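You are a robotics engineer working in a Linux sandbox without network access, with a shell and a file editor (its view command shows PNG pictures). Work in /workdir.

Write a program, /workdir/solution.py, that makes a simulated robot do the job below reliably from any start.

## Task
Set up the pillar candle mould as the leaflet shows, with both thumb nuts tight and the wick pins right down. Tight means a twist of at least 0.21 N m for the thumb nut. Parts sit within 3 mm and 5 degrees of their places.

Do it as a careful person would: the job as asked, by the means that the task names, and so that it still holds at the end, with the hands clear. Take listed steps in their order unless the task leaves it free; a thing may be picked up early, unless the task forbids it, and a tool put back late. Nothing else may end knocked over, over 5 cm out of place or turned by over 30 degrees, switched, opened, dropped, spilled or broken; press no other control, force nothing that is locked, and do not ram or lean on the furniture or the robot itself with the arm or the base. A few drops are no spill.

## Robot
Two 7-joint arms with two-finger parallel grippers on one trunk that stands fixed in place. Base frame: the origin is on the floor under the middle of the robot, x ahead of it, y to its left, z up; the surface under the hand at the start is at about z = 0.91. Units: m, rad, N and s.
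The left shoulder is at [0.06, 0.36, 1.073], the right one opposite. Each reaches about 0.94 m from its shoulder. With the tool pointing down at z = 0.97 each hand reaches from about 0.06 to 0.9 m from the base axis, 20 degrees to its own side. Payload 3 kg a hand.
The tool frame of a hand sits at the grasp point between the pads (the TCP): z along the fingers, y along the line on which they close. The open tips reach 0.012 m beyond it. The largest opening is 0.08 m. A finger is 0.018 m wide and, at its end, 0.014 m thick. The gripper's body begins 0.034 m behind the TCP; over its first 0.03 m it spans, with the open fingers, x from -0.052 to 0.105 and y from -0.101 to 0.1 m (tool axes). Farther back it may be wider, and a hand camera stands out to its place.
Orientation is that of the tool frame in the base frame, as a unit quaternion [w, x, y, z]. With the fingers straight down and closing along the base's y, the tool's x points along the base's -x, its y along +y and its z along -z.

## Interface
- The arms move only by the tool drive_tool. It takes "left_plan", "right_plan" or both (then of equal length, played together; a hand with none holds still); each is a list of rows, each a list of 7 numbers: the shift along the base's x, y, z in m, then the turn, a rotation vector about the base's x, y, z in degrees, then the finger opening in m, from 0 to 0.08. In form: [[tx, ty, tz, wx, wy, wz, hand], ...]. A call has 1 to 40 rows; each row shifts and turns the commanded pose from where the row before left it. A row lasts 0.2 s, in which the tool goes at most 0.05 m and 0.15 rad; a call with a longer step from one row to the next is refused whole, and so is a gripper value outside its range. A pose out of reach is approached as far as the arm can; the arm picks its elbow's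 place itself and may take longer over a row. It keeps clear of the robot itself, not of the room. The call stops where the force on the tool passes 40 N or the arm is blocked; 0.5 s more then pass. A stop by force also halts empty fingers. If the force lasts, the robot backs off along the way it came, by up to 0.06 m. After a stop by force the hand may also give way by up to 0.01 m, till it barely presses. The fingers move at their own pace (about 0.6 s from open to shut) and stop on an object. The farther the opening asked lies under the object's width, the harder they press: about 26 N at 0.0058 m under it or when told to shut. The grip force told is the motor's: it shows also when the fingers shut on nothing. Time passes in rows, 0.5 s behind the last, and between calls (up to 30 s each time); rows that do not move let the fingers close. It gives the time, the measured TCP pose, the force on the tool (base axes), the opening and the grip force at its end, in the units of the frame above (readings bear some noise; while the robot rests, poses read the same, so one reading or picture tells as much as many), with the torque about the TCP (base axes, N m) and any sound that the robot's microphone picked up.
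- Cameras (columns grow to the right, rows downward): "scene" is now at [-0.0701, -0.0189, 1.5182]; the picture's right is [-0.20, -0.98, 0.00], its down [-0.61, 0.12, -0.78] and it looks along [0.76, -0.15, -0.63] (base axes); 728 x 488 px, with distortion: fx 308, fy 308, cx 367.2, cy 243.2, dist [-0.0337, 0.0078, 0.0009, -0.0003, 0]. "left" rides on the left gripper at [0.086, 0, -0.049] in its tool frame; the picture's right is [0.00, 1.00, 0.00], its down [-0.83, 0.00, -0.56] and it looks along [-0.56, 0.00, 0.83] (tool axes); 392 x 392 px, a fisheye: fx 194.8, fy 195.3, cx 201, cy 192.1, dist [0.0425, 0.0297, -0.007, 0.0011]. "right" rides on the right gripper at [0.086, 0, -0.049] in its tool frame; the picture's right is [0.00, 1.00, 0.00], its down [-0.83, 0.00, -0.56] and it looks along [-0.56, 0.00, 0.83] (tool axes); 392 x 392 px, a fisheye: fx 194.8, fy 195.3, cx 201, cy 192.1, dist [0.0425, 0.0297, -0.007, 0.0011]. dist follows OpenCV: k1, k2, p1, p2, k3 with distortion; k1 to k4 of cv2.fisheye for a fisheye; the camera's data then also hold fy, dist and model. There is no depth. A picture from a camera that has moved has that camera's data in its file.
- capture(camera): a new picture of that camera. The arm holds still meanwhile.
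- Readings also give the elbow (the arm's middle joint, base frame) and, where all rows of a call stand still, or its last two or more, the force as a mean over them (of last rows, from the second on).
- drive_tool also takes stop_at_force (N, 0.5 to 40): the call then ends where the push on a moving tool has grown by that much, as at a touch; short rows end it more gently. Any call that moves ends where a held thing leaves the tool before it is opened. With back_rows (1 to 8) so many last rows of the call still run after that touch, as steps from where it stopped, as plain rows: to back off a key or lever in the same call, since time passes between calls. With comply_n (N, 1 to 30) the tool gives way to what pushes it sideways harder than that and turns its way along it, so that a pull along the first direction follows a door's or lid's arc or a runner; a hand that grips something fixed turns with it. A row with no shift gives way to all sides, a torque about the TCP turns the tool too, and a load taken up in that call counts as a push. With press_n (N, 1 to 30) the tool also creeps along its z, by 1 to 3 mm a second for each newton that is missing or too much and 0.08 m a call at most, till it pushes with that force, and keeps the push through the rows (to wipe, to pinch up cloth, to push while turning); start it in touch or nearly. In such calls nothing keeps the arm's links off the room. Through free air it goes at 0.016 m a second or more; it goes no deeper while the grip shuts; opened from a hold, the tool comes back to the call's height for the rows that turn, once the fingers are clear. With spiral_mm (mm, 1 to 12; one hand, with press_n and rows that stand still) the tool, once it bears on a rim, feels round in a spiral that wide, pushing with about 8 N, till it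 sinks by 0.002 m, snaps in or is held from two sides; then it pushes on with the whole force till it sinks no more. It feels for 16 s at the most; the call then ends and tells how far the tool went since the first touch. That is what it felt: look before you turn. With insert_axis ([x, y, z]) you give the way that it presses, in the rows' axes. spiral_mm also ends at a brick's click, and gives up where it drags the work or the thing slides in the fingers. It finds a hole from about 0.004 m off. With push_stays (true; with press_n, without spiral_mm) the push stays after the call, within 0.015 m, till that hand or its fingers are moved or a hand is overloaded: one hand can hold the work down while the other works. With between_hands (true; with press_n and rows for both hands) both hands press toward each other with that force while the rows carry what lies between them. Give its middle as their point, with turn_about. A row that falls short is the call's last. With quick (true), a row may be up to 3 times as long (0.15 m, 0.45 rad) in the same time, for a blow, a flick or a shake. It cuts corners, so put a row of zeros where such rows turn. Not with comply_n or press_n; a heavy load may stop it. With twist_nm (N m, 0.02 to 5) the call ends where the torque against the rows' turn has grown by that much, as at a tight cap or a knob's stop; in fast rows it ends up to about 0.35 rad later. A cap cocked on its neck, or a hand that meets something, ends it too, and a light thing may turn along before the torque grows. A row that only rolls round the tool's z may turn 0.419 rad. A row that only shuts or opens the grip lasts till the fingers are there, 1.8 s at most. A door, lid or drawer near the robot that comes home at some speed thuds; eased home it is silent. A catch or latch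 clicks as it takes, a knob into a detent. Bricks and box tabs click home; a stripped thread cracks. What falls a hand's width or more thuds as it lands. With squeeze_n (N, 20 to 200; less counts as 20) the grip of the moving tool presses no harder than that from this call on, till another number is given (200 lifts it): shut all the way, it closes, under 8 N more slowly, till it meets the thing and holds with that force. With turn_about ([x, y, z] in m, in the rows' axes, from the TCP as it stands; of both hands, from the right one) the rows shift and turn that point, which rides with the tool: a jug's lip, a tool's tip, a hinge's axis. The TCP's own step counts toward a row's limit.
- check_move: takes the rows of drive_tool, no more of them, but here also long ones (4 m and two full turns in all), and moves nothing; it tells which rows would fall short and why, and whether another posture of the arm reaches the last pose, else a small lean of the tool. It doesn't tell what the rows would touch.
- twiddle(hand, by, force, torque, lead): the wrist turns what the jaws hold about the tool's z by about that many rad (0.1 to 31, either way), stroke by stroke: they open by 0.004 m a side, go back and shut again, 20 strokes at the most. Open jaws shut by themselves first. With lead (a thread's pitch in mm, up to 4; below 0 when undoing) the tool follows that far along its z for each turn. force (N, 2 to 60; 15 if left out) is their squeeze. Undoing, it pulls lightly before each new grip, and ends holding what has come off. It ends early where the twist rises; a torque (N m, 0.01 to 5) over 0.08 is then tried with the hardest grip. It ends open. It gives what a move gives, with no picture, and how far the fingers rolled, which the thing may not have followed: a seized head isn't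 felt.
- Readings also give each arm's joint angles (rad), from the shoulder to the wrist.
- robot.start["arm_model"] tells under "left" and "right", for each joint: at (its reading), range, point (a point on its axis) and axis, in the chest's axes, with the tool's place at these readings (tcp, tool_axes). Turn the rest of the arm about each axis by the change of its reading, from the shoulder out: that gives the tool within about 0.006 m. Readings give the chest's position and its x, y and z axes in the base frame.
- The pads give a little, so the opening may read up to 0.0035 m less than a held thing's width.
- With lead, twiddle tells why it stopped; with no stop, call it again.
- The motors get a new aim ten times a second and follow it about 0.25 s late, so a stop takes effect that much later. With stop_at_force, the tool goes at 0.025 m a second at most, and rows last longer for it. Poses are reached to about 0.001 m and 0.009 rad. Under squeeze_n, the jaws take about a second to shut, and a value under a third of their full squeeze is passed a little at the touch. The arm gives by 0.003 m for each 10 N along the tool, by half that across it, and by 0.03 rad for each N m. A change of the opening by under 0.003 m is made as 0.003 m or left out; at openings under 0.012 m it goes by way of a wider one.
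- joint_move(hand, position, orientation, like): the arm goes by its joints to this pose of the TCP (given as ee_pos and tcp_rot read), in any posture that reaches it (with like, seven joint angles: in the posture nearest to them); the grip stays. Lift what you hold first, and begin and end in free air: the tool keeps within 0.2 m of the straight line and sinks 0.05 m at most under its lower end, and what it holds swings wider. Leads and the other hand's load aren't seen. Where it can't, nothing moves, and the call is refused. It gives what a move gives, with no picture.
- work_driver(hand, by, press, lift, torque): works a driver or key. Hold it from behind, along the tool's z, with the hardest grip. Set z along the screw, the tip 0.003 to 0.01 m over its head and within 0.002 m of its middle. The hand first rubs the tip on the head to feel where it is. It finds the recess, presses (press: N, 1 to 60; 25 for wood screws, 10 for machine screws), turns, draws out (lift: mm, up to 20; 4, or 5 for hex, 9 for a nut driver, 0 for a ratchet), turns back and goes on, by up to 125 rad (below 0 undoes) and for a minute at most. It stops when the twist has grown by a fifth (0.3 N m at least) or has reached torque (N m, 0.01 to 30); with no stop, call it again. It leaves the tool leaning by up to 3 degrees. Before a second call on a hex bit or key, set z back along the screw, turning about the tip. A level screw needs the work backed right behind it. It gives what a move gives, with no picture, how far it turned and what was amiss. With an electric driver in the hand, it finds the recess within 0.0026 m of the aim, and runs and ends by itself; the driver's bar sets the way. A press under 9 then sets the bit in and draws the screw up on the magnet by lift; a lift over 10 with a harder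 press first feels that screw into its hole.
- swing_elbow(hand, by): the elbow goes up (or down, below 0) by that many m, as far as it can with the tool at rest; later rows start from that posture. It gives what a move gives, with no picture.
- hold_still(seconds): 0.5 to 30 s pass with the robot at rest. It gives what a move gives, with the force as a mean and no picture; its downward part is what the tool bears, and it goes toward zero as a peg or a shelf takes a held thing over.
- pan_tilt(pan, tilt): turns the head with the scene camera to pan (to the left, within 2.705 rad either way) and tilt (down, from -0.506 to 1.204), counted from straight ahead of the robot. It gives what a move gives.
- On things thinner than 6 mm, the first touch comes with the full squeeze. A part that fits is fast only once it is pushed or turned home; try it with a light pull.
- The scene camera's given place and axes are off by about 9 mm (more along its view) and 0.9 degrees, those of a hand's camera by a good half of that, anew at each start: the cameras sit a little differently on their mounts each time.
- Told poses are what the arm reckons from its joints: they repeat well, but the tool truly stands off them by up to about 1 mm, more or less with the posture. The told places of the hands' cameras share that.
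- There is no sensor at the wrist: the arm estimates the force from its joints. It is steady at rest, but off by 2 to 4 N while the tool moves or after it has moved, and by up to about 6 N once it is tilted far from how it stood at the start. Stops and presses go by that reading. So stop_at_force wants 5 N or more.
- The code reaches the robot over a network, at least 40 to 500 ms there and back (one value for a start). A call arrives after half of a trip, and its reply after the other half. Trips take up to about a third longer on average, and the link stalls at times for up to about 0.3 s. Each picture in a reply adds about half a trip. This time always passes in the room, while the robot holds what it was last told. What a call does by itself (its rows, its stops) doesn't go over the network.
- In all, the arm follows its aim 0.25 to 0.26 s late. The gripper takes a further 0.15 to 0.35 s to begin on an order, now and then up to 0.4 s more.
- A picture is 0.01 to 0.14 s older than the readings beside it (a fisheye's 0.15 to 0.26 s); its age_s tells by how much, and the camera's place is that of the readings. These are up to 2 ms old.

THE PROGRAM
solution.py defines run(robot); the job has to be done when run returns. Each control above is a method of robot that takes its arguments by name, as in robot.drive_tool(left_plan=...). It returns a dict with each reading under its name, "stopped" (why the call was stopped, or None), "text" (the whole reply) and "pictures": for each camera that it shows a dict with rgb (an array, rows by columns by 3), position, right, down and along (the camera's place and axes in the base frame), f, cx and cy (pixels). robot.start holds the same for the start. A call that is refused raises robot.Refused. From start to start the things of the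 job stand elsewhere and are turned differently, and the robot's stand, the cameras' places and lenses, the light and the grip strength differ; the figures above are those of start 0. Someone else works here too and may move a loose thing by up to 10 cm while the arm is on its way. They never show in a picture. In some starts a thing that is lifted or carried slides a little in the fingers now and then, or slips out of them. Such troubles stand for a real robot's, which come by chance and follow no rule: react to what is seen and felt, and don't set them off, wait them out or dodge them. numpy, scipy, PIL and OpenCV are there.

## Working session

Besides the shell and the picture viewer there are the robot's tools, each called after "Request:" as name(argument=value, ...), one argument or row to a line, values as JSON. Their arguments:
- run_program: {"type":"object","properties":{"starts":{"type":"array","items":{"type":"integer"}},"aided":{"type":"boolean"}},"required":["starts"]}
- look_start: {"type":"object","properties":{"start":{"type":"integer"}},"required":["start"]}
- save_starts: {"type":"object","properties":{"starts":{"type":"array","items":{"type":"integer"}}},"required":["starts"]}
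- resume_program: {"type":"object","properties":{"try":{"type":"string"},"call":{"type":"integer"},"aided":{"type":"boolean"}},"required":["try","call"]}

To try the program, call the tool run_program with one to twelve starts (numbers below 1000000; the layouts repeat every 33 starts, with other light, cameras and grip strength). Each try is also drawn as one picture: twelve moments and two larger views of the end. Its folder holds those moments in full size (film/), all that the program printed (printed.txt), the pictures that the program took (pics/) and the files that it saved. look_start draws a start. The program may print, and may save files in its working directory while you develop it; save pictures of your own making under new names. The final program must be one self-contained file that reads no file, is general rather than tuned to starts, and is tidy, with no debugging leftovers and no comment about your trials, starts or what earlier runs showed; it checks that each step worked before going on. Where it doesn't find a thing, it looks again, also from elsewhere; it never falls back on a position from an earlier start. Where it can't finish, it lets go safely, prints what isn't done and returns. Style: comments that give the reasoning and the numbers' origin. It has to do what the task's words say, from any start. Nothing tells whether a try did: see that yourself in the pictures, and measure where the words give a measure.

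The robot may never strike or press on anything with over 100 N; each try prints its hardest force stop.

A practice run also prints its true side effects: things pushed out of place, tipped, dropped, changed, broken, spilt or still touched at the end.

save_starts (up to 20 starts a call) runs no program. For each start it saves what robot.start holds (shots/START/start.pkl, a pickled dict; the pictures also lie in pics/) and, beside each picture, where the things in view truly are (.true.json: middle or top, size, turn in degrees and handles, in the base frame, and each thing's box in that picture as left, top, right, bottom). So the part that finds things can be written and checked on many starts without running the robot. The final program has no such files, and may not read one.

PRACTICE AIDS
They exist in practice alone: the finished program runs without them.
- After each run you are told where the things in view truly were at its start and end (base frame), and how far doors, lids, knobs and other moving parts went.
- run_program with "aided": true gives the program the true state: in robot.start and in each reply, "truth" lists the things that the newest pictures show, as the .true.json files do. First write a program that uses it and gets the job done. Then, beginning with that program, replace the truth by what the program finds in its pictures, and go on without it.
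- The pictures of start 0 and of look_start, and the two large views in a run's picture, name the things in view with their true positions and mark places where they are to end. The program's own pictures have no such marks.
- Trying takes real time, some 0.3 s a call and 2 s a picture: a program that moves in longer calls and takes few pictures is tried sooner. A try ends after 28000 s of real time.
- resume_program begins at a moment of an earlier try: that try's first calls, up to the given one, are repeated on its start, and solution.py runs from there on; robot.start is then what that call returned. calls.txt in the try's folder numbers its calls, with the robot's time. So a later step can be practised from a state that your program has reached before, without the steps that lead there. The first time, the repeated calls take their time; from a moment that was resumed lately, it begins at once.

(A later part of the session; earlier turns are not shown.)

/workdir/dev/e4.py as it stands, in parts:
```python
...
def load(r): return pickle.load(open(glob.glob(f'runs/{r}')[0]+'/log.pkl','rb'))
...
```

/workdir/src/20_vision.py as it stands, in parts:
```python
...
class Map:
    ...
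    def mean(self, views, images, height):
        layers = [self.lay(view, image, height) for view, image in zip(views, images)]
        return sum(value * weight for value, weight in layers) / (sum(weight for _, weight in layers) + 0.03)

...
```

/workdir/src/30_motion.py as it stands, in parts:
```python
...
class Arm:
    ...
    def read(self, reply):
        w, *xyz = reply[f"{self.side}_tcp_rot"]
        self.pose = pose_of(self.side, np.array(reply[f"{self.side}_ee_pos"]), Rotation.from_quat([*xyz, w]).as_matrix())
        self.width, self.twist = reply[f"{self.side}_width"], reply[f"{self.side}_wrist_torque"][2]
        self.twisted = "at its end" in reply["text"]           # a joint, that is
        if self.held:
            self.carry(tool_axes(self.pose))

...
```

```bash
cd /workdir && cat src/60_job.py
```

```text
# ---------------------------------------------------------------------------------------------
# The job
# ---------------------------------------------------------------------------------------------
ASKED_TWIST = 0.21                 # N m, from the task
TIGHT_TWIST = ASKED_TWIST + 0.04   # with the scatter of its measure
AMPLE_TWIST = 0.45                 # N m: with much more, the whole mould would turn on the worktop
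GIVE = np.degrees(0.03)            # by so much the arm yields for each N m, as described
# Where to try next, along the hand's x and y, if a part meets the rim.  The camera looks along x,
# so it is least sure that way.  The chamfers catch from 1.2 mm off, which a honeycomb of 2 mm
# covers.  A pin that has swung in the fingers by 6 degrees has its tip 12 mm off.
NUDGES = np.array([(0, 0), (2, 0), (-2, 0), (1, 1), (1, -1), (-1, 1), (-1, -1), (4, 0), (-4, 0), (3, 1), (3, -1)]) * [0.001, 0.0017]
PIN_NUDGES = np.array([(x, y) for y, most in ((0, 4), (1, 2), (-1, 2), (2, 1), (-2, 1))
                       for x in sorted(range(-most, most + 1), key=abs)]) * [0.003, 0.0025]


class Job(Bench):
    def __init__(self, robot):
        super().__init__(robot)
        self.origin = None         # where the held part was taken from, and at what yaw
        self.twists = []           # what the nuts hold, once they have been tightened
        self.idle = [0.0]          # the torques told while a nut spins freely: their mean is the reading's offset

    def work(self):
        """Assemble; after a mishap, free the hand, look what has become of things and go on from there."""
        self.survey()
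        for mishaps in range(20):
            try:
                if mishaps:
                    self.put_back()
                    self.find_again()
                while part := next((part for part in self.order if part not in self.stack), None):
                    if part.kind == "pin" and not self.twists:
                        self.clamp()
                    if part is self.tubes[0]:
                        self.free_the_bar()
                    self.fit_part(part)
                return
            except Mishap as mishap:
                print(f"Trying again: {mishap}.")
                note('MISHAP', mishap)
                self.forget(mishap.lost)
        raise GiveUp("too much keeps going wrong")

    # ---- moving parts about on the worktop

    def take(self, part, grasp):
        """Pick a part up, looking at it from just above and again from between the open fingers."""
        arm, planned = self.arms[grasp.side], part.moved(part.p)
        above = (part.heights()[1] + 0.03 - grasp.pose[2]) * UP

        def pose():
            """The grasp goes along with the part as that is seen more exactly."""
            turned = heading((part.R @ planned.R.T)[:, 0])
            return np.append(part.world(planned.local(grasp.pose[:3])), grasp.pose[3:]) + turned * YAW

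        part.failed.append(grasp.pose)             # until it holds: after a mishap, another grasp is tried
        self.use(arm)
        arm.travel(within_reach(arm.side, pose() + above), self.balls(), opening_for(part, True))
        self.sight(arm.look(), part, (12, 7, 4, 2))
        arm.go(within_reach(arm.side, pose() + above))
        if not arm.feel(pose(), 0.005, 8):
            raise Mishap(f"the fingers met something beside the {part.name}")
        if part.tilt < 25:         # from here, a lying part is seen end on
            self.sight(arm.look(), part, (8, 5, 3, 2))
        arm.settle(pose())
        arm.fingers(0.0, squeeze_n=GRIPS[part.kind].squeeze)
        note('grip', part.name, arm.side, grasp.room, pose()[3:], arm.width)
        if not -0.0045 < arm.width - part.width < 0.002:       # the pads give by up to 3.5 mm
            arm.fingers(opening_for(part, True))
            raise Mishap(f"the fingers did not close on the {part.name}")
        part.failed.pop()
        view = arm.look()
        part.become(gripped(part, view.tcp, view.tool))
        along_pads = np.append(np.cross(view.tool[:, 1], Z), [0, 0, 0])[None]
        copy = refined([view], part, self.scene, motions=along_pads if part.tilt > 25 else None)
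        if copy.support > SEEN and copy.sighted > 20:          # the pads hide nearly all of a pin's head
            part.become(copy)
        if part.kind == "pin" and part.tilt > 25:              # the pads do not square up so short a head
            turn_to_shaft([view], part, 6)
        self.origin = part.moved(part.p), arm.pose[3]
        arm.held, arm.hold = part, hold_of(part, view.tcp, view.tool)
        note('hold', arm.hold[0] * 1000, copy.support, copy.sighted)
        arm.go(within_reach(arm.side, arm.aim + (0.05 if part.kind == "pin" else 0.02) * UP), stride=0.015)

    def sight(self, view, part, reaches):
        """Correct a part's place.  Glare or shadow may hide most of its outline; that will do if it has not moved."""
        copy = refined([view], part, self.scene, reaches)
        note('sight', part.name, (copy.p - part.p)[:2] * 1000, copy.support, copy.sighted)
        if copy.support < GONE or np.linalg.norm(copy.middle - part.middle) > (0.012 if copy.support > SEEN else 0.003):
            raise Mishap(f"the {part.name} is not where it was", part)
        part.become(copy)

    def check_hold(self, arm, view):
        """Allow for it if the part has slid along the pads.  Over the other parts, only a clear outline counts."""
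        part = arm.held
        motions = [[*view.tool[:, 0], 0, 0, 0], [*view.tool[:, 1], 0, 0, 0]] + [[0, 0, 0, *view.tool[:, 2]]] * (part.kind == "bar")
        copy = refined([view], part, self.scene, (9, 6, 4, 2), np.array(motions))
        slid = (copy.p - part.p) @ view.tool[:, 0]
        note('held', part.name, (copy.p - part.p) @ view.tool * 1000, copy.support, copy.sighted, arm.width)
        if copy.support > 0.75 and abs(slid) > 0.0012:
            arm.hold = (arm.hold[0] + slid * X, arm.hold[1])
            arm.carry(view.tool)

    def let_go(self, arm, rise):
        part, arm.held = arm.held, None
        arm.fingers(opening_for(part, False))
        arm.go(within_reach(arm.side, arm.aim + rise * UP), stride=0.012, rest=2)

    def set_down(self, arm, place, yaw):
        """Put the held part at a place on the worktop, feeling for it."""
        part = arm.held
        pose = put_pose(arm.side, arm.hold, place, yaw)
        drops = place.heights()[0] > TABLE + 0.002
        arm.travel(within_reach(arm.side, pose + (0.05 if part.kind == "pin" else 0.03) * UP), self.balls([part]))
        if arm.feel(pose + 0.008 * UP, 0.005, 7) and arm.feel(pose + 0.001 * UP, 0.0015, 5) and not drops:
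            arm.go(pose - 0.006 * UP, stride=0.0015, stop_at_force=5)
        note('set down', part.name, place.p, place.tilt, (arm.pose - pose)[2])
        self.let_go(arm, 0.05)
        if stands(place):
            part.become(part.moved(place.p, turn(Z, heading(part.R[:, 0]))))
            self.sight(arm.look(), part, (14, 8, 4, 2))
        else:                      # it may tip or roll either way
            self.forget(part)
            self.find_again()

    def put_back(self):
        if self.busy.held:
            self.set_down(self.busy, *self.origin)

    def find_place(self, part, take, pattern, keep_clear):
        """(place, yaw) to set a part down so that the right hand can take it later, off the keep_clear grasps."""
        now, later = self.balls([part]), self.balls_at_turn_of(part, leave=False)
        best = TIGHT, None, None
        for place in islice(self.free_places(part, pattern), 400):
            if not any(in_the_way(place, grasp, 0.08, 0.008) for grasp in keep_clear):
                put = best_put(take.side, take.hold, place, now, 0.02)
                if put and put.room > best[0]:
                    rested = place if part.kind == "pin" else place.resting(place.R if stands(place) else np.eye(3))
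                    again = next((grasp for lean in GRIPS[part.kind].leans[:3] for grasp in takes("right", rested, lean, later)), None)
                    if again and min(put.room, again.room) > best[0]:
                        best = min(put.room, again.room), place, put.pose[3]
                if best[0] > 2 * SNUG:
                    break
        if best[1] is None:
            raise GiveUp(f"there is no room to set the {part.name} down")
        return best[1:]

    def ferry(self, part, keep_clear=(), depth=0):
        """Move a part to a handier place, first moving what stands in the way of that."""
        plan = any_grasp(part, self.balls([part]))
        if (plan is None or plan[0] < SNUG) and depth < 2 and (ideal := any_grasp(part, self.balls([part, *self.loose()]))):
            self.make_way(part, [ideal[1], *keep_clear], depth + 1)
            plan = any_grasp(part, self.balls([part]))
        if plan is None:
            raise GiveUp(f"neither hand can get at the {part.name}")
        _, take, pattern = plan
        place, yaw = self.find_place(part, take, pattern, keep_clear)
        note('FERRY', part.name, take.side, take.pose, take.room, 'to', place.p, place.tilt, yaw)
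        self.take(part, take)
        self.set_down(self.arms[take.side], place, yaw)

    def make_way(self, part, grasps, depth):
        """Move the loose parts that the first of the grasps would touch out of the way of them all."""
        for other in self.loose():
            if other is not part and in_the_way(other, grasps[0], opening_for(part, True), 0.003):
                self.ferry(other, grasps, depth)

    def balls_at_turn_of(self, part, leave=True):
        """The room once the parts before this one are on their seats; unless they leave, they count twice."""
        earlier = [other for other in self.order[:self.order.index(part)] if other not in self.stack]
        return np.vstack([self.balls([part] + earlier * leave)] + [self.seated(other).cloud() for other in earlier])

    def free_the_bar(self):
        """The hand spans 10 cm either side of the bar; if the tubes will stand within that, move it now."""
        plan = direct_plan(self.bar, self.seated(self.bar), self.balls_at_turn_of(self.bar))
        if plan is None or plan[0] < 2 * SNUG:
            self.ferry(self.bar)

    # ---- fitting parts

    def fit_part(self, part):
        """Take a part to its seat.  One that has fallen, or is hard to get at, goes to a better place first."""
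        del part.failed[:-3]                       # the older failures may have been bad luck
        for moves in range(6):
            seat, balls = self.seated(part), self.balls([part])
            plan = direct_plan(part, seat, balls) if stands(part) or part.kind == "pin" else None
            if plan and (plan[0] > SNUG or moves > 1 or part.kind == "pin"):
                if part is self.bar:               # once in the hand, it hides the stack
                    self.sight_stack(self.look_over(part, plan[2].pose), part)
                self.take(part, plan[1])
                return self.insert(part, plan[2].pose[3])
            put, ideal = (usual_put(seat, GRIPS[part.kind].leans[0], room) for room in (balls, self.balls([part, *self.loose()])))
            if ideal and (put is None or put.room < min(SNUG, ideal.room)):
                self.make_way(part, [ideal], 0)
            else:
                self.ferry(part)
            if part in self.stack:
                return
        raise GiveUp(f"the hand has no room to fit the {part.name}")

    def look_over(self, part, pose):
        """A picture from well above the pose in which a part is seated."""
        self.use(self.hand)
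        self.hand.travel(within_reach("right", pose + (GRIPS[part.kind].entry + 0.025) * UP), self.balls([self.hand.held]))
        return self.hand.look()

    def insert(self, part, yaw):
        """Lower the held part onto its seat, and see that it stays there."""
        arm, view = self.hand, self.look_over(part, self.seat_pose(yaw))
        part.failed.append(self.seat_pose(yaw))    # until it is down
        self.check_hold(arm, view)
        self.sight_stack(view, part)
        if not self.feel_way_in(part, yaw):
            raise Mishap(f"the {part.name} does not go in")
        part.failed.pop()
        self.let_go(arm, 0.045)
        self.add_to_stack(part)
        view = arm.look()
        self.sight_stack(view, part)
        copy = refined([view], part, self.scene, motions=LIFT)
        note('PLACED', part.name, (copy.p - part.p)[2] * 1000, copy.support, copy.sighted)
        if copy.support < GONE or (copy.support > SEEN and abs(copy.p[2] - part.p[2]) > 0.003):
            raise Mishap(f"the {part.name} does not sit on its seat", part)

    def seat_pose(self, yaw):
        return put_pose("right", self.hand.hold, self.seated(self.hand.held), yaw)

    def feel_way_in(self, part, yaw):
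        """Try where the seat is seen to be, then round about it, stopping at each touch.  True once the part is down."""
        arm, entry, bottomed = self.hand, GRIPS[part.kind].entry, 0
        nudges = list(PIN_NUDGES if part.kind == "pin" else NUDGES)
        while nudges:
            if not arm.feel(self.seat_pose(yaw) + (entry + 0.004) * UP, 0.004, 8):
                return False
            self.sight_stack(arm.look(), part)
            pose, nudge = self.seat_pose(yaw), np.append(turn(Z, yaw)[:2, :2] @ nudges[0], np.zeros(4))
            arm.settle(pose + nudge + (entry + 0.003) * UP)
            short = self.press_home(arm, pose, entry, nudge * (part.kind == "pin"))
            note('insert', part.name, nudge[:2] * 1000, 'short', short * 1000, (arm.pose - pose)[:2] * 1000)
            # If it goes in twice and stops a little short each time, it has slid down in the fingers.
            # A pin's tip is in the cone for the last 19 mm, and drops the rest by itself.
            if short < min(entry - 0.0025, 0.008):
                bottomed += 1
            else:
                nudges.pop(0)
            if short < (0.016 if part.kind == "pin" else 0.0015) or bottomed > 1:
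                return True
            arm.go(arm.aim + (entry + 0.005 - short) * UP, stride=0.008)
        return False

    @staticmethod
    def press_home(arm, pose, entry, swing):
        """Go down to the height of pose until something bears 6 N; give how far short of it the hand is left.

        A stop takes 0.25 s, so the rows are short where a touch is to be expected: at the entry and at the seat.
        Once a pin's tip is in its hole, the hand goes back by swing, which sets the pin upright again.
        """
        def lower(height, stride, force):
            return arm.go(arm.aim + (pose[2] + height - arm.pose[2]) * UP, stride=stride, rest=1, stop_at_force=force)

        free = lower(max(entry - 0.006, 0), 0.0015, 6)
        if free and swing.any():
            arm.go(arm.aim - swing, stride=0.002, rest=1)
        if free and entry > 0.02:
            free = lower(0.008, 0.004, 8)
        if free:
            lower(-0.0015, 0.0015, 6)
        for radius in (0.0008, 0.0012, 0.0016):
            short = arm.pose[2] - pose[2]
            if not 0.001 < short < entry - 0.0025:
                break
            # It is in but has caught: bear on it (3 mm make 10 N) and go round a small circle.
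            note('rubs', short * 1000)
            middle = arm.aim - min(short + 0.001, 0.003) * UP
            ring = [middle + np.append(radius * turn(Z, angle) @ X, [0, 0, 0]) for angle in range(0, 361, 45)]
            arm.follow([middle] + ring + [middle], stop_at_force=20)
            lower(-0.0015, 0.0015, 6)
        return arm.pose[2] - pose[2]

    # ---- the thumb nuts

    def clamp(self):
        """Run both nuts down and tighten them by turns: one tightened alone levers the bar up."""
        for nut in self.nuts:
            self.run_down(nut)
        for nut in self.nuts[::-1]:
            self.wind(nut, 20, 20, 0)
        twists, held = {nut: 0.0 for nut in self.nuts}, 0
        for nut in self.nuts * 4:  # the stack may still settle, so go on until neither nut turns any more
            turned, twist = self.wind(nut, 45, 4, 32)
            held = held + 1 if turned < 45 else 0              # the next corner is up to 30 degrees away
            twists[nut] = max(twists[nut] * bool(held), twist)
            if held >= 2 and min(twists.values()) > TIGHT_TWIST:
                break
        self.twists = list(twists.values())
        print("The nuts hold " + " and ".join(f"{twist:.2f}" for twist in self.twists) + " N m.")

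    def go_to_nut(self, nut):
        """Bring the open fingers round a nut on its stud, wound back for a stroke; give the stroke's angle."""
        def pose(yaw):
            """The fingertips 4 mm over the nut's foot: one that caught the bar would tip the mould over."""
            return grasp_pose(nut, yaw, 0) + 0.002 * UP

        arm, opening = self.hand, opening_for(nut, False)
        yaws = middle_yaw("right", nut.p) + np.arange(YAW_RANGE - 4, -YAW_RANGE, -8.0)
        boxes, balls = HAND_BODY + finger_boxes(opening), self.balls([nut, self.bar, self.plate])
        free = "".join("+" if clearance("right", pose(yaw), boxes, balls) > 0.002 else " " for yaw in yaws)
        longest = max(free.split(" "), key=len)
        if len(longest) < 10:
            raise GiveUp("there is no room to turn a nut")
        yaw = yaws[free.index(longest)]
        self.use(arm)
        if np.linalg.norm(arm.pose[:2] - nut.p[:2]) < 0.006 and arm.pose[2] < nut.p[2] + 0.02:
            arm.go(arm.aim + NUT_HEIGHT * UP, rest=1)          # the TCP wanders by 2 mm as the hand spins
            arm.spin(yaw - arm.aim[3])
        else:
            arm.travel(pose(yaw) + 0.035 * UP, self.balls(), opening)
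            self.sight_stack(arm.look(), nut)
        if not arm.feel(pose(yaw), 0.005, 8):
            raise Mishap("the fingers met something beside a nut")
        view = arm.look()
        self.sight_stack(view, nut)
        copy = refined([view], nut, self.scene, (8, 5, 3, 2), LIFT)
        if copy.support < GONE:
            raise Mishap("a nut does not show on its stud")
        nut.become(copy)
        note('nut', self.nuts.index(nut), self.gap(nut) * 1000, nut.support, nut.sighted, 8.0 * (len(longest) - 1))
        arm.go(arm.aim + (pose(yaw) - arm.pose) * [1, 1, 1, 0, 0, 0])
        return 8 * (len(longest) - 1)

    def gap(self, nut):
        return nut.p[2] - self.bar.p[2] - BAR_HEIGHT

    def run_down(self, nut):
        """Spin a nut down in long strokes, of 1 mm each, while it is surely clear of the bar.

        The gap is seen to about 1.5 mm.  A long stroke on a nut that has stopped would drag the mould about.
        """
        arm = self.hand
        for _ in range(30):
            sweep = self.go_to_nut(nut)
            degrees = min(sweep, (self.gap(nut) - 0.0015) / PITCH * 360)
            if degrees < 90:
                return
            sink = PITCH * degrees / 360
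            arm.fingers(0.0, squeeze_n=20)
            arm.go(arm.aim - sink / 2 * UP)        # a turning row may not shift: push a little first, pull a little last
            arm.spin(-degrees)
            self.idle.append(arm.twist)
            note('stroke', degrees, arm.twist, (arm.pose - arm.aim)[3])
            arm.fingers(opening_for(nut, False))
            nut.p = nut.p - sink * Z
        raise GiveUp("a nut does not run down its stud")

    def wind(self, nut, squeeze, step, onward):
        """Turn a nut in steps until it stands still, then the hand onward; give the turn till then and the peak twist.

        The nut has twelve flats.  Once it stands still the pads ride up its corners, which gives the most
        twist that the grip can, and parts the fingers by 0.5 to 0.9 mm; their gauge has steps of up to 0.4 mm.
        """
        arm, total = self.hand, 0
        for _ in range(4):         # strokes enough for twice the gap that run_down leaves
            sweep = self.go_to_nut(nut)
            arm.spin(-8, rest=1)                   # shows how far the joint lags with no load
            slack = (arm.pose - arm.aim)[3]
            arm.fingers(0.0, squeeze_n=squeeze)
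            widths, twists, stopped = [arm.width], [0.0], None
            for turned in range(step, sweep - 8, step):
                arm.spin(-step, rest=1)
                widths.append(arm.width)
                # The told torque scatters by 0.09 N m; how far the arm yields is a second measure.
                twists.append((arm.twist - np.mean(self.idle) + ((arm.pose - arm.aim)[3] - slack) / GIVE) / 2)
                ample = min(twists[-2:]) > AMPLE_TWIST
                if stopped is None and (ample or arm.width > min(widths) + 0.00025):
                    stopped = turned
                if ample or (stopped and turned >= stopped + onward):
                    break
            arm.fingers(opening_for(nut, False))
            note('wind', self.nuts.index(nut), squeeze, stopped, ' '.join(f'{t * 100:.0f}/{w * 1e4 - 280:.0f}' for t, w in zip(twists, widths)))
            total += stopped or sweep
            if stopped:
                break
        return total, np.convolve(twists, [0.5, 0.5], "valid").max()

    # ---- the end

    def withdraw(self):
        """Leave nothing in the fingers, and the hands clear."""
        for step in (self.put_back, lambda: self.busy.held and self.let_go(self.busy, 0.05), lambda: self.park(self.busy)):
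            try:
                step()
            except Exception as trouble:           # the later steps are due all the same
                print(f"While withdrawing: {trouble}.")


def run(robot):
    job = Job(robot)
    try:
        job.work()
    except Exception as trouble:                   # whatever it is, the hands have to let go and get clear
        print(f"Stopping: {trouble}.")
        note('GIVE UP', traceback.format_exc())
    if job.scene:
        job.withdraw()
    undone = [part.name for part in job.order if part not in job.stack]
    undone += ["tightening the nuts"] * int(min(job.twists, default=0) < ASKED_TWIST)
    print("Not done: " + ", ".join(undone) if undone else "The mould is set up.")
```

```bash
cd /workdir && grep -n -E "nut |wind|stroke|MISHAP|PLACED|insert|rubs" runs/044_start13/notes.txt | cut -c1-200 | head -120
```

```text
7:  31.9 #19 identify nut 0.94/65t0* 0.89/130t0* 0.40/7t0 0.00/0t0 0.00/0t0
18:  92.0 #46 insert narrow cone [0.,0.] short 0.2001 [0.0295,0.2963]
20:  95.2 #49 PLACED narrow cone -0.08335 0.8298 47
27: 120.3 #61 MISHAP the medium cone slipped out of the fingers
47: 242.6 #125 insert medium cone [0.,0.] short -8.347e-05 [0.4838,-0.038]
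49: 246.0 #128 PLACED medium cone -0.3187 0.8431 51
55: 269.3 #143 MISHAP the wide cone slipped out of the fingers
67: 354.8 #188 insert wide cone [0.,0.] short -0.09988 [0.2369,-0.3402]
69: 358.6 #191 PLACED wide cone -0.3653 0.7547 53
85: 420.6 #232 insert narrow tube [0.,0.] short 0.0002249 [-0.2925,0.2717]
87: 423.8 #235 PLACED narrow tube 0.0601 0.9752 121
96: 456.7 #256 insert medium tube [0.,0.] short 0.09986 [-0.0474,-0.0373]
98: 460.1 #259 PLACED medium tube -0.3216 0.6349 126
104: 482.8 #274 MISHAP the wide tube slipped out of the fingers
116: 564.8 #318 insert wide tube [0.,0.] short 0.0001302 [0.0264,0.9424]
118: 568.2 #321 PLACED wide tube 0.2263 0.5625 128
127: 604.9 #348 insert bar [0.,0.] short 0.0002696 [-0.0202,-0.6571]
129: 608.3 #351 PLACED bar 1.345 0.8655 119
130: 614.3 #354 sight nut [1.2459,0.6856] 1 62
131: 617.6 #357 sight nut [0.4093,0.3756] 1 72
132: 624.8 #362 grip nut right 0.01 [27.3218,0.,0.] 0.0294
134: 632.2 #367 held nut [-0.0477,-0.002,-0.] 1 35 0.0294
138: 641.4 #374 insert nut [0.,0.] short 10.2 [0.2455,0.2517]
140: 652.1 #383 insert nut [0.5735,1.916] short 0.399 [0.5779,2.323]
142: 655.4 #386 PLACED nut 0.7795 0.9492 59
143: 660.1 #388 sight nut [1.054,0.9427] 1 61
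144: 663.4 #391 sight nut [0.1419,0.386] 1 74
145: 670.7 #396 grip nut right 0.01 [50.4978,0.,0.] 0.0292
147: 675.5 #400 DROP nut 1 7 [0.5648,-0.3101,1.0619]
148: 675.5 #400 MISHAP the nut slipped out of the fingers
150: 693.4 #409 identify nut 1.00/105t0* 1.00/105t0 1.00/104t180 0.59/116t90
151: 722.8 #421 identify nut 0.98/191t0* 0.98/191t0 0.45/184t180 0.31/216t90
152: 722.8 #421 closer nut 0.9791 191 [0.5604,-0.3117,0.9195] 0
153: 730.9 #424 sight nut [0.6817,0.7669] 1 62
154: 734.2 #427 sight nut [0.4323,0.7019] 1 74
155: 741.4 #432 grip nut right 0.01 [50.5189,0.,0.] 0.0292
157: 746.8 #437 held nut [-0.0842,0.0813,0.] 1 35 0.0292
160: 758.0 #445 insert nut [0.,0.] short 0.09928 [0.2812,0.4191]
162: 761.6 #448 PLACED nut 0.03801 0.931 58
165: 770.6 #452 nut 0 8.847 0.68 75 296
166: 777.6 #456 stroke 296 -0.18 0.1819
168: 785.2 #461 nut 0 7.992 0.7945 73 296
169: 792.2 #465 stroke 296 -0.15 0.01937
171: 799.9 #470 nut 0 7.263 0.8378 74 296
172: 807.6 #474 stroke 296 -0.01 -0.007515
174: 816.0 #479 nut 0 6.049 0.7973 74 296
175: 823.8 #483 stroke 296 -0.03 0.01333
177: 832.1 #488 nut 0 5.422 0.8514 74 296
178: 839.1 #492 stroke 296 0.06 -0.01329
180: 846.7 #497 nut 0 4.68 0.8514 74 296
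181: 853.8 #501 stroke 296 -0.1 -0.02633
183: 861.4 #506 nut 0 3.671 0.7838 74 296
184: 869.1 #510 stroke 296 -0.14 0.24
186: 877.5 #515 nut 0 2.645 0.6486 74 296
187: 884.8 #519 stroke 296 0.01 -0.06525
189: 892.2 #524 nut 0 1.741 0.7297 74 296
192: 899.6 #530 nut 1 8.759 0.7534 73 296
193: 906.6 #534 stroke 296 -0.15 -0.2121
195: 914.3 #539 nut 1 8.88 0.8378 74 296
196: 921.3 #543 stroke 296 -0.08 0.05067
198: 928.9 #548 nut 1 8.93 0.8108 74 296
199: 935.7 #552 stroke 296 -0.09 -0.2045
201: 943.0 #557 nut 1 8.567 0.8108 74 296
202: 949.8 #561 stroke 296 -0.28 0.01317
204: 957.4 #566 nut 1 8.545 0.7703 74 296
205: 964.4 #570 stroke 296 -0.04 -0.04391
207: 971.8 #575 nut 1 8.565 0.7973 74 296
208: 978.9 #579 stroke 296 -0.15 -0.4585
210: 986.4 #584 nut 1 8.667 0.7534 73 296
211: 993.5 #588 stroke 296 -0.09 0.08973
213:1001.1 #593 nut 1 8.676 0.7703 74 296
214:1008.1 #597 stroke 296 0.01 -0.2136
216:1015.5 #602 nut 1 8.307 0.8378 74 296
217:1022.4 #606 stroke 296 -0.05 0.1247
219:1029.8 #611 nut 1 8.431 0.7973 74 296
220:1036.8 #615 stroke 296 0.01 0.1291
222:1044.5 #620 nut 1 8.375 0.8378 74 296
223:1052.2 #624 stroke 296 -0.03 0.01129
225:1060.6 #629 nut 1 7.111 0.7971 69 296
226:1067.6 #633 stroke 296 0.02 -0.3582
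228:1075.7 #638 nut 1 6.123 0.8108 74 296
229:1083.5 #642 stroke 296 0.08 -0.07305
231:1091.8 #647 nut 1 5.036 0.8378 74 296
232:1098.8 #651 stroke 296 0.01 -0.007237
234:1106.4 #656 nut 1 3.933 0.8108 74 296
235:1113.6 #660 stroke 296 -0.16 -0.3152
237:1121.2 #665 nut 1 2.959 0.7703 74 296
238:1128.2 #669 stroke 296 -0.2 -0.1148
240:1135.7 #674 nut 1 1.894 0.7639 72 296
241:1140.9 #678 stroke 113.4 0.12 -0.0828
243:1147.5 #683 nut 1 1.611 0.8169 71 296
245:1152.0 #688 nut 1 1.67 0.7917 72 296
246:1159.7 #694 wind 1 20 40 0/16 22/10 -17/14
249:1167.1 #699 nut 0 1.985 0.7671 73 296
250:1174.7 #705 wind 0 20 40 0/12 -14/14 -5/16
252:1178.8 #709 nut 0 2.24 0.7838 74 296
253:1193.4 #722 wind 0 45 4 0/6 19/10 5/12 2/14 -1/12 -7/10 -28/8 -3/8 21/8 12/10
256:1200.0 #727 nut 1 1.822 0.7571 70 296
257:1230.5 #756 wind 1 45 68 0/12 25/12 12/12 16/12 14/12 5/12 1/8 -5/6 10/6 9/6 5/6 19/6 20/6 24/6 21/6 23/6 34/8 34/10 30/12 20/12 13/12 -3/8 5/6 30/6 50/8 51/10
260:1239.3 #761 nut 0 2.374 0.6849 73 296
261:1255.5 #775 wind 0 45 8 0/6 62/6 31/10 25/12 25/12 13/12 2/10 9/6 22/6 38/8 23/10
264:1262.4 #780 nut 1 1.777 0.7123 73 296
265:1270.4 #787 wind 1 45 12 0/6 44/6 50/8 47/10
```

View /workdir/runs/044_start13/film.png

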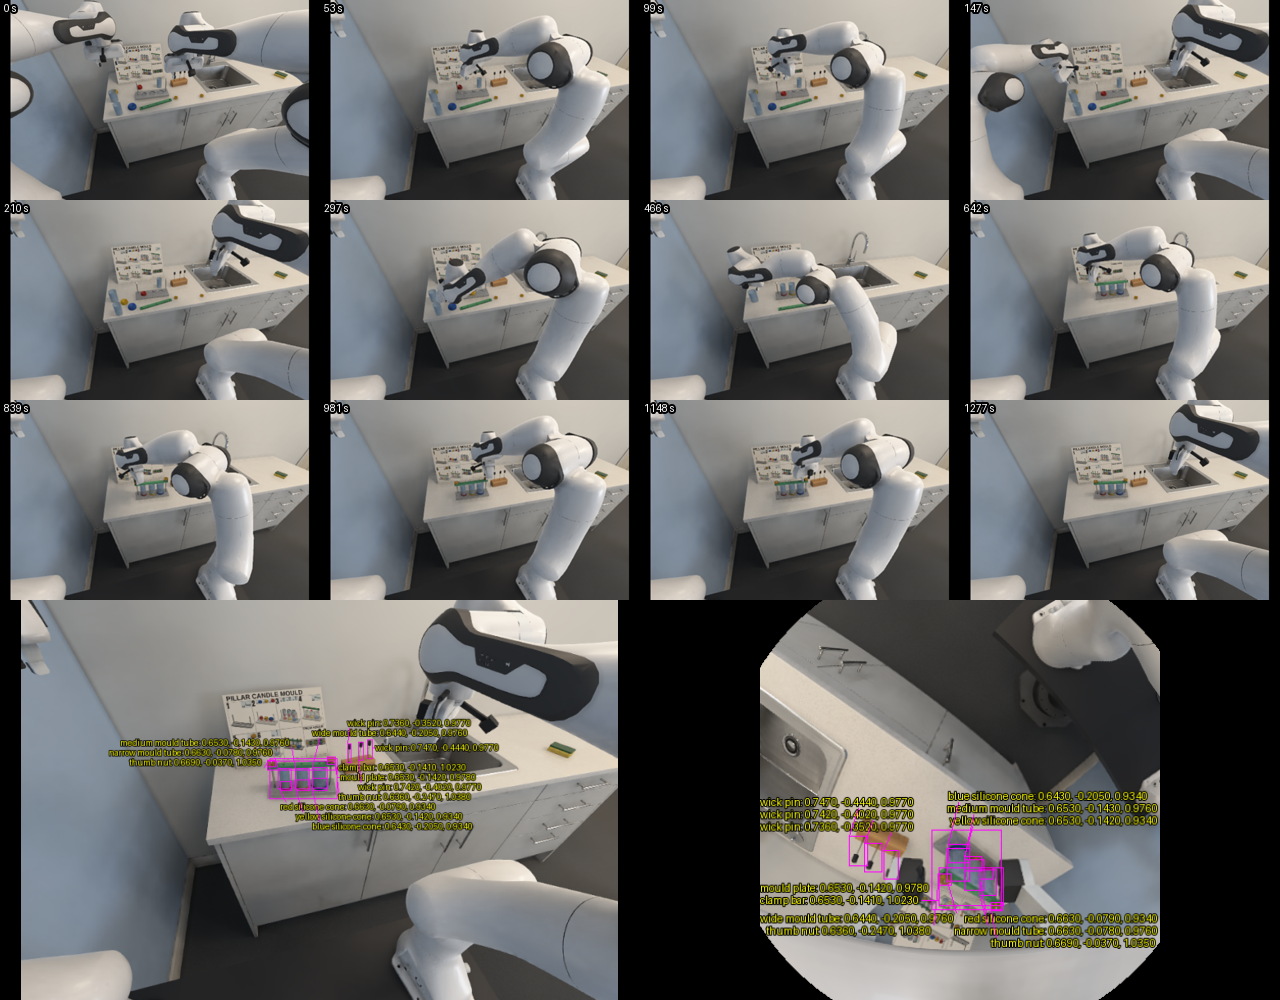

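```bash
cd /workdir && cat dev/wrap.py; cat dev/calls.py; cat dev/fault.py
```

```text
# ---- practice wrapper (not part of the final program) ----
import pickle, time, traceback
_run = run
class _Rec:
    def __init__(s, robot): s.r = robot; s.start = robot.start; s.Refused = robot.Refused; s.log = [('start', {}, robot.start)]; s.t = 0; s.truth = robot.start.get('truth', [])
    def __getattr__(s, name):
        def call(**kw):
            o = getattr(s.r, name)(**kw); s.log.append((name, kw, o)); s.t = o.get('t', s.t)
            if name == 'capture': s.truth = o.get('truth', [])
            if o.get('stopped') or 'out of reach' in o.get('text', ''): note('stop', str(o.get('stopped'))[:60], 'REACH' if 'out of reach' in o['text'] else '')
            return o
        return call
_REC = None; _NOTES = []
def note(*a):
    _NOTES.append(f'{_REC.t:6.1f} #{len(_REC.log)-1} ' + ' '.join(np.array2string(x, precision=4, suppress_small=True, separator=',').replace(' ', '') if isinstance(x, np.ndarray) else f'{x:.4g}' if isinstance(x, float) else str(x) for x in a))
def run(robot):
    global _REC
    _REC = _Rec(robot)
    try: _run(_REC)
    except Exception: note(traceback.format_exc()); print(traceback.format_exc()[-600:])
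    finally:
        if type(robot).__name__ != 'Fake':
            pickle.dump(_REC.log, open('log.pkl', 'wb')); open('notes.txt', 'w').write('\n'.join(_NOTES) + '\n')
import pickle,numpy as np,sys,glob
def show(r,a,b,key=None):
    L=pickle.load(open(glob.glob(f'runs/{r}')[0]+'/log.pkl','rb'))
    for i in range(a,min(b,len(L))):
        n,k,o=L[i]
        if n=='capture':
            if key: print(i,'cap',[(t['centre'],t.get('yaw'),t.get('tilt')) for t in o.get('truth',[]) if key in t['name']])
            continue
        s='left' if 'left_plan' in k else 'right'; r=np.array(k.get(s+'_plan',[[0]*7]))
        x=[l[:170] for l in o['text'].split('\n') if 'reach' in l or l.startswith('stopped') or 'sound' in l]
        print(i,o['t'],s[0],len(r),r.sum(0)[:3].round(3),r.sum(0)[5].round(),r[-1,6].round(3),[f'{a[:4]}{b}' for a,b in k.items() if 'plan' not in a],o[s+'_ee_pos'],o[s+'_width'],o[s+'_grasp_force'],o[s+'_force'],*x)
if __name__=='__main__': show(sys.argv[1],int(sys.argv[2]),int(sys.argv[3]),*sys.argv[4:])

# ---- practice only: let go of parts in mid-carry, to exercise the recovery ----
_JOB = []
_init = Job.__init__
def _job_init(s, robot):
    _init(s, robot); _JOB.append(s)
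    s.rng = np.random.default_rng(int(robot.start['pictures']['left']['rgb'].sum()))
    pool = [p for p in s.order if p.kind in KINDS]
    s.to_drop = [pool[k] for k in s.rng.choice(len(pool), min(DROPS, len(pool)), replace=False)]
    if LAST: s.order_end = LAST
Job.__init__ = _job_init
if SKIP_CLAMP:
    def _clamp(s): s.twists = [1, 1]
    Job.clamp = _clamp
_fit_part = Job.fit_part
def _fp(s, part):
    if s.order.index(part) > max(s.order.index(p) for p in s.dropped + s.to_drop): raise GiveUp('practice over')
    _fit_part(s, part)
Job.dropped = []
Job.fit_part = _fp
_getattr = _Rec.__getattr__
def _faulty(s, name):
    call = _getattr(s, name)
    def drive(**kw):
        job = _JOB[0]; arm = job.busy; key = arm.side + '_plan'; rows = kw.get(key, [])
        if arm.held in job.to_drop and len(rows) > 4 and len(kw) == 1 and (job.rng.random() < 0.4 or abs(np.sum(rows, 0)[:2]).max() > 0.03):
            part = arm.held; job.to_drop.remove(part); job.dropped = job.dropped + [part]
            k = int(job.rng.integers(1, max(len(rows) - 4, 2)))
            call(**{key: rows[:k] + [r[:6] + [min(part.width + 0.012, 0.08)] for r in rows[k:k + 4]]})
            reply = dict(call(**{key: [[0] * 7] * 2}))
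            reply['stopped'] = 'the held thing left the tool'; reply['text'] += reply['stopped']
            note('DROP', part.name, k, len(rows), np.array(reply[arm.side + '_ee_pos']))
            return reply
        return call(**kw)
    return drive if name == 'drive_tool' else call
_Rec.__getattr__ = _faulty
```

```bash
cd /workdir && export OMP_NUM_THREADS=1 && cat > dev/t13.py <<'E'
import pickle,sys,numpy as np
L=pickle.load(open(f'runs/{sys.argv[1]}/log.pkl','rb'))
a=int(sys.argv[2]); b=int(sys.argv[3]) if len(sys.argv)>3 else 10**6
last=None
for i,(n,k,o) in enumerate(L):
    if i<a or i>b or n!='capture': continue
    T=o.get('truth',[])
    s=' | '.join(f"{t['name'][:6]} {t['centre']} y{t.get('yaw')} t{t.get('tilt')}" for t in T if any(x in t['name'] for x in ('nut','bar')))
    if s!=last: print(i,s)
    last=s
print(T[0])
E
python3 dev/t13.py 044_start13 345 | cut -c1-250
```

```text
351 clamp  [0.65, -0.146, 1.022] y-92.0 t0 | thumb  [0.565, -0.311, 0.917] y-153.0 t0 | thumb  [0.542, -0.513, 0.917] y91.0 t0
363 clamp  [0.65, -0.146, 1.022] y-92.0 t0 | thumb  [0.565, -0.311, 0.917] y-153.0 t0 | thumb  [0.542, -0.513, 0.918] y92.0 t0
367 clamp  [0.65, -0.146, 1.022] y-92.0 t0 | thumb  [0.565, -0.311, 0.917] y-153.0 t0 | thumb  [0.653, -0.041, 1.079] y138.0 t0
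369 clamp  [0.65, -0.146, 1.022] y-92.0 t0 | thumb  [0.565, -0.311, 0.917] y-153.0 t0 | thumb  [0.653, -0.042, 1.058] y138.0 t0
377 clamp  [0.65, -0.146, 1.022] y-92.0 t0 | thumb  [0.565, -0.311, 0.917] y-153.0 t0 | thumb  [0.653, -0.043, 1.057] y138.0 t0
386 clamp  [0.65, -0.146, 1.022] y-92.0 t0 | thumb  [0.565, -0.311, 0.917] y-153.0 t0 | thumb  [0.654, -0.041, 1.043] y139.0 t0
397 clamp  [0.65, -0.146, 1.022] y-92.0 t0 | thumb  [0.565, -0.311, 0.918] y-153.0 t0 | thumb  [0.654, -0.041, 1.043] y139.0 t0
403 clamp  [0.65, -0.146, 1.022] y-92.0 t0 | thumb  [0.561, -0.312, 0.917] y-152.0 t0 | thumb  [0.654, -0.041, 1.043] y139.0 t0
433 clamp  [0.65, -0.146, 1.022] y-92.0 t0 | thumb  [0.56, -0.311, 0.918] y-152.0 t0 | thumb  [0.654, -0.041, 1.043] y139.0 t0
437 clamp  [0.65, -0.146, 1.022] y-92.0 t0 | thumb  [0.645, -0.254, 1.079] y-147.0 t0 | thumb  [0.654, -0.041, 1.043] y139.0 t0
439 clamp  [0.65, -0.146, 1.022] y-92.0 t0 | thumb  [0.644, -0.253, 1.058] y-147.0 t0 | thumb  [0.654, -0.041, 1.043] y139.0 t0
448 clamp  [0.65, -0.146, 1.022] y-92.0 t0 | thumb  [0.645, -0.253, 1.043] y-147.0 t0 | thumb  [0.654, -0.041, 1.043] y139.0 t0
461 clamp  [0.65, -0.146, 1.022] y-92.0 t0 | thumb  [0.645, -0.253, 1.043] y-147.0 t0 | thumb  [0.654, -0.041, 1.042] y-157.0 t0
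470 clamp  [0.65, -0.146, 1.022] y-92.0 t0 | thumb  [0.645, -0.253, 1.043] y-147.0 t0 | thumb  [0.654, -0.041, 1.041] y-91.0 t0
479 clamp  [0.65, -0.146, 1.022] y-92.0 t0 | thumb  [0.645, -0.253, 1.043] y-147.0 t0 | thumb  [0.654, -0.041, 1.04] y-27.0 t0
488 clamp  [0.65, -0.146, 1.022] y-92.0 t0 | thumb  [0.645, -0.253, 1.043] y-147.0 t0 | thumb  [0.654, -0.041, 1.039] y37.0 t0
497 clamp  [0.65, -0.146, 1.022] y-92.0 t0 | thumb  [0.645, -0.253, 1.043] y-147.0 t0 | thumb  [0.654, -0.041, 1.038] y101.0 t0
506 clamp  [0.65, -0.146, 1.022] y-92.0 t0 | thumb  [0.645, -0.253, 1.043] y-147.0 t0 | thumb  [0.654, -0.041, 1.037] y165.0 t0
515 clamp  [0.65, -0.146, 1.022] y-92.0 t0 | thumb  [0.645, -0.252, 1.043] y-147.0 t0 | thumb  [0.654, -0.041, 1.036] y-131.0 t0
524 clamp  [0.649, -0.146, 1.026] y-92.0 t3 | thumb  [0.645, -0.252, 1.044] y-146.0 t3 | thumb  [0.654, -0.041, 1.035] y-46.0 t0
539 clamp  [0.649, -0.146, 1.026] y-92.0 t3 | thumb  [0.645, -0.252, 1.044] y-81.0 t3 | thumb  [0.654, -0.041, 1.035] y-46.0 t0
548 clamp  [0.649, -0.146, 1.026] y-92.0 t3 | thumb  [0.645, -0.252, 1.044] y-17.0 t3 | thumb  [0.654, -0.041, 1.035] y-46.0 t0
557 clamp  [0.649, -0.146, 1.026] y-92.0 t3 | thumb  [0.645, -0.252, 1.044] y47.0 t3 | thumb  [0.654, -0.041, 1.035] y-46.0 t0
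566 clamp  [0.649, -0.146, 1.026] y-92.0 t3 | thumb  [0.645, -0.252, 1.044] y111.0 t3 | thumb  [0.654, -0.041, 1.035] y-46.0 t0
575 clamp  [0.649, -0.146, 1.026] y-92.0 t3 | thumb  [0.645, -0.252, 1.044] y175.0 t3 | thumb  [0.654, -0.041, 1.035] y-46.0 t0
584 clamp  [0.649, -0.146, 1.026] y-92.0 t3 | thumb  [0.645, -0.252, 1.044] y-120.0 t3 | thumb  [0.654, -0.041, 1.035] y-46.0 t0
593 clamp  [0.649, -0.146, 1.026] y-92.0 t3 | thumb  [0.645, -0.252, 1.044] y-56.0 t3 | thumb  [0.654, -0.041, 1.035] y-46.0 t0
602 clamp  [0.649, -0.146, 1.026] y-92.0 t3 | thumb  [0.645, -0.252, 1.044] y11.0 t3 | thumb  [0.654, -0.041, 1.035] y-46.0 t0
611 clamp  [0.649, -0.146, 1.026] y-92.0 t3 | thumb  [0.645, -0.252, 1.044] y75.0 t3 | thumb  [0.654, -0.041, 1.035] y-46.0 t0
620 clamp  [0.649, -0.146, 1.026] y-92.0 t3 | thumb  [0.645, -0.252, 1.044] y138.0 t3 | thumb  [0.654, -0.041, 1.035] y-46.0 t0
629 clamp  [0.649, -0.146, 1.025] y-93.0 t2 | thumb  [0.644, -0.252, 1.042] y-158.0 t0 | thumb  [0.654, -0.041, 1.035] y-45.0 t0
638 clamp  [0.649, -0.146, 1.024] y-92.0 t2 | thumb  [0.645, -0.253, 1.041] y-78.0 t0 | thumb  [0.654, -0.041, 1.035] y-43.0 t0
647 clamp  [0.65, -0.146, 1.024] y-92.0 t1 | thumb  [0.646, -0.253, 1.04] y-14.0 t0 | thumb  [0.653, -0.041, 1.035] y-41.0 t1
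656 clamp  [0.65, -0.146, 1.023] y-92.0 t1 | thumb  [0.646, -0.253, 1.039] y76.0 t0 | thumb  [0.654, -0.041, 1.035] y-39.0 t1
665 clamp  [0.65, -0.147, 1.023] y-92.0 t1 | thumb  [0.646, -0.253, 1.038] y-142.0 t0 | thumb  [0.654, -0.041, 1.035] y-38.0 t1
674 clamp  [0.651, -0.147, 1.023] y-93.0 t1 | thumb  [0.646, -0.253, 1.038] y96.0 t0 | thumb  [0.656, -0.041, 1.035] y-38.0 t1
683 clamp  [0.651, -0.147, 1.023] y-94.0 t1 | thumb  [0.644, -0.253, 1.038] y76.0 t0 | thumb  [0.657, -0.041, 1.035] y-38.0 t1
697 clamp  [0.65, -0.147, 1.023] y-94.0 t1 | thumb  [0.642, -0.253, 1.038] y72.0 t0 | thumb  [0.657, -0.041, 1.035] y-39.0 t1
709 clamp  [0.65, -0.145, 1.023] y-95.0 t1 | thumb  [0.642, -0.252, 1.038] y72.0 t0 | thumb  [0.658, -0.04, 1.035] y-39.0 t1
725 clamp  [0.652, -0.144, 1.023] y-96.0 t1 | thumb  [0.641, -0.25, 1.038] y70.0 t0 | thumb  [0.663, -0.039, 1.035] y-41.0 t1
759 clamp  [0.651, -0.143, 1.023] y-97.0 t1 | thumb  [0.639, -0.249, 1.038] y31.0 t0 | thumb  [0.663, -0.039, 1.035] y-41.0 t1
778 clamp  [0.654, -0.142, 1.023] y-99.0 t1 | thumb  [0.638, -0.247, 1.038] y30.0 t0 | thumb  [0.669, -0.037, 1.035] y-43.0 t1
{'name': 'mould plate', 'centre': [0.653, -0.142, 0.978], 'size': [0.25, 0.084, 0.136], 'yaw': -98.0, 'tilt': 0, 'foot_top_z': [0.91, 1.046]}
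```

```bash
cd /workdir && export OMP_NUM_THREADS=1 && cat > dev/gaps.py <<'E'
import glob,re,sys,numpy as np
rows=[]
for f in sorted(glob.glob('runs/*/notes.txt')):
    t=open(f).read()
    if ' wind ' not in t: continue
    g={0:[],1:[]}
    for m in re.finditer(r'#\d+ nut ([01]) (\S+) (\S+) (\S+)',t): g[int(m[1])].append(float(m[2]))
    b=re.search(r'PLACED bar (\S+)',t)
    if g[0] and g[1]:
        rows.append((f.split('/')[1],g[0][0],g[1][0],np.mean(g[0][-2:]),np.mean(g[1][-2:]),float(b[1]) if b else np.nan))
for r in rows[-75:]: print(r[0],*[f'{x:6.2f}' for x in r[1:]])
A=np.array([r[1:] for r in rows[-75:]]);print(np.nanmean(A,0),np.nanstd(A,0))
E
python3 dev/gaps.py
```

```text
026_start33   7.64   8.95   0.97   0.78   1.23
026_start36   7.17   7.81   0.01   0.17   0.43
026_start38   8.25   7.64   0.84   0.61   1.15
026_start40   8.40   7.90   0.53   0.47   0.46
026_start41   7.64   7.11   0.02  -0.50   0.88
026_start53   8.56   7.42  -0.04   1.07   0.36
026_start60   9.29   7.84   0.60   0.70   0.35
026_start65   7.37   7.24  -0.15   0.11   1.79
030_start200   7.22   7.74   0.40   0.18   0.56
030_start201   7.79   7.43   0.74   0.31   0.64
030_start202   7.59   7.40   0.27   0.04   1.35
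030_start203   8.41   8.59   0.23   0.28   0.32
030_start204   7.96   7.67   0.25   0.69   1.86
030_start205   8.47   8.93  -0.19   1.97   0.32
030_start206   7.10   7.17   0.50   0.96   1.02
030_start207   7.80   7.80   0.74   0.30   0.49
030_start208   8.22   7.38   0.22   0.36   0.17
030_start209   7.76   7.41   0.48   0.42   0.32
030_start210   9.11   7.59   1.48   1.23   0.83
031_start212   8.76   7.27  -0.35   0.54   1.39
031_start214   7.06   7.71   0.20   0.83   0.98
031_start215   7.37   7.26   0.09   0.68   0.41
031_start216   8.07   7.60   0.17   0.71   0.51
031_start218   7.17   8.80  -0.28   0.20   1.30
031_start219   7.29   7.51   0.17   0.18   0.68
031_start220   7.43   7.44  -0.19   0.15   1.12
031_start221   7.80   8.37   1.30   0.90   1.33
033_start211   8.09   8.07   0.31   0.81   1.17
033_start213   8.19   7.05  -0.15   0.06   0.87
033_start217   8.84   8.26   0.83   0.62   0.98
033_start222   8.09   8.38   0.25   0.53   1.78
033_start223   7.58   7.69  -0.04   1.32   2.12
033_start224   6.93   9.06   0.01   0.10   0.73
033_start225   8.48   7.11   0.05  -0.02   1.38
033_start226   8.83   7.49   0.05   0.75   0.54
033_start227   6.94   8.74  -0.20   2.44   1.29
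034_start228   8.22   7.43   0.29   0.66   0.76
034_start229   8.63   7.55   0.56   0.34   1.38
034_start230   7.50   8.90   0.54   0.46   1.29
034_start231   8.07   8.85   1.13   1.18   0.66
034_start233   7.63   8.30  -0.32   0.41   0.28
034_start234   9.22   8.51  -0.26  -0.16   1.81
034_start235   7.88   8.26   0.74  -0.53   0.44
034_start236   8.32   7.41   0.61   1.44   0.47
034_start237   9.41   8.74   0.07  -0.19   1.95
034_start238   7.92   8.91   0.17   2.16   1.19
034_start239   7.62   7.22   0.57   0.23   0.37
035_start232   8.12   7.51   0.82   0.94   2.41
035_start240   7.46   7.72   0.53   0.49   0.63
035_start241   8.18   7.97   1.67   0.65   0.51
035_start242   7.73   7.45   0.57   0.53   0.45
035_start243   7.68   7.37   0.85   0.61   0.30
035_start244   9.50   7.47   1.63  -0.06   0.55
035_start245   8.71   7.71  -0.39   1.08   1.80
035_start246   9.64   7.29  -0.06   0.82   0.54
035_start247   8.86   7.68  -0.25   0.51   0.26
035_start249   8.82   7.85  -0.24   0.75   1.85
035_start250   9.58   7.57   0.10   0.99   0.76
036_start245   8.78   9.23   1.65   0.31   0.77
036_start251   7.93   7.51   0.46   0.78   1.15
036_start252   9.22   7.39   0.12   0.74   0.70
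036_start253   7.64   7.67   0.59   1.25   0.77
036_start254   7.23   7.49   0.01   0.49   1.21
036_start255   7.74   7.96   0.64  -0.16   0.59
036_start256   7.99   7.48  -0.09   1.53   0.57
036_start257   8.78   8.58   0.32  -0.11   0.20
036_start258   7.54   9.17   0.38   0.53   1.54
036_start259   7.74   7.47   0.34   0.49   0.85
036_start260   7.81   7.71   0.48   0.63   0.98
036_start261   7.55   8.38   0.68   0.06   0.12
044_start11   7.58   7.86   0.62   0.62   0.65
044_start12   8.70   7.62   0.86   1.18    nan
044_start13   8.85   8.76   2.31   1.80   1.34
044_start8   7.31   8.81   0.26  -0.29   1.89
044_start9   8.24   8.96   0.42   0.68   0.71
[8.08061333 7.9012     0.39313573 0.59663223 0.91598514] [0.67672744 0.59616195 0.52214055 0.55873686 0.53514352]
```

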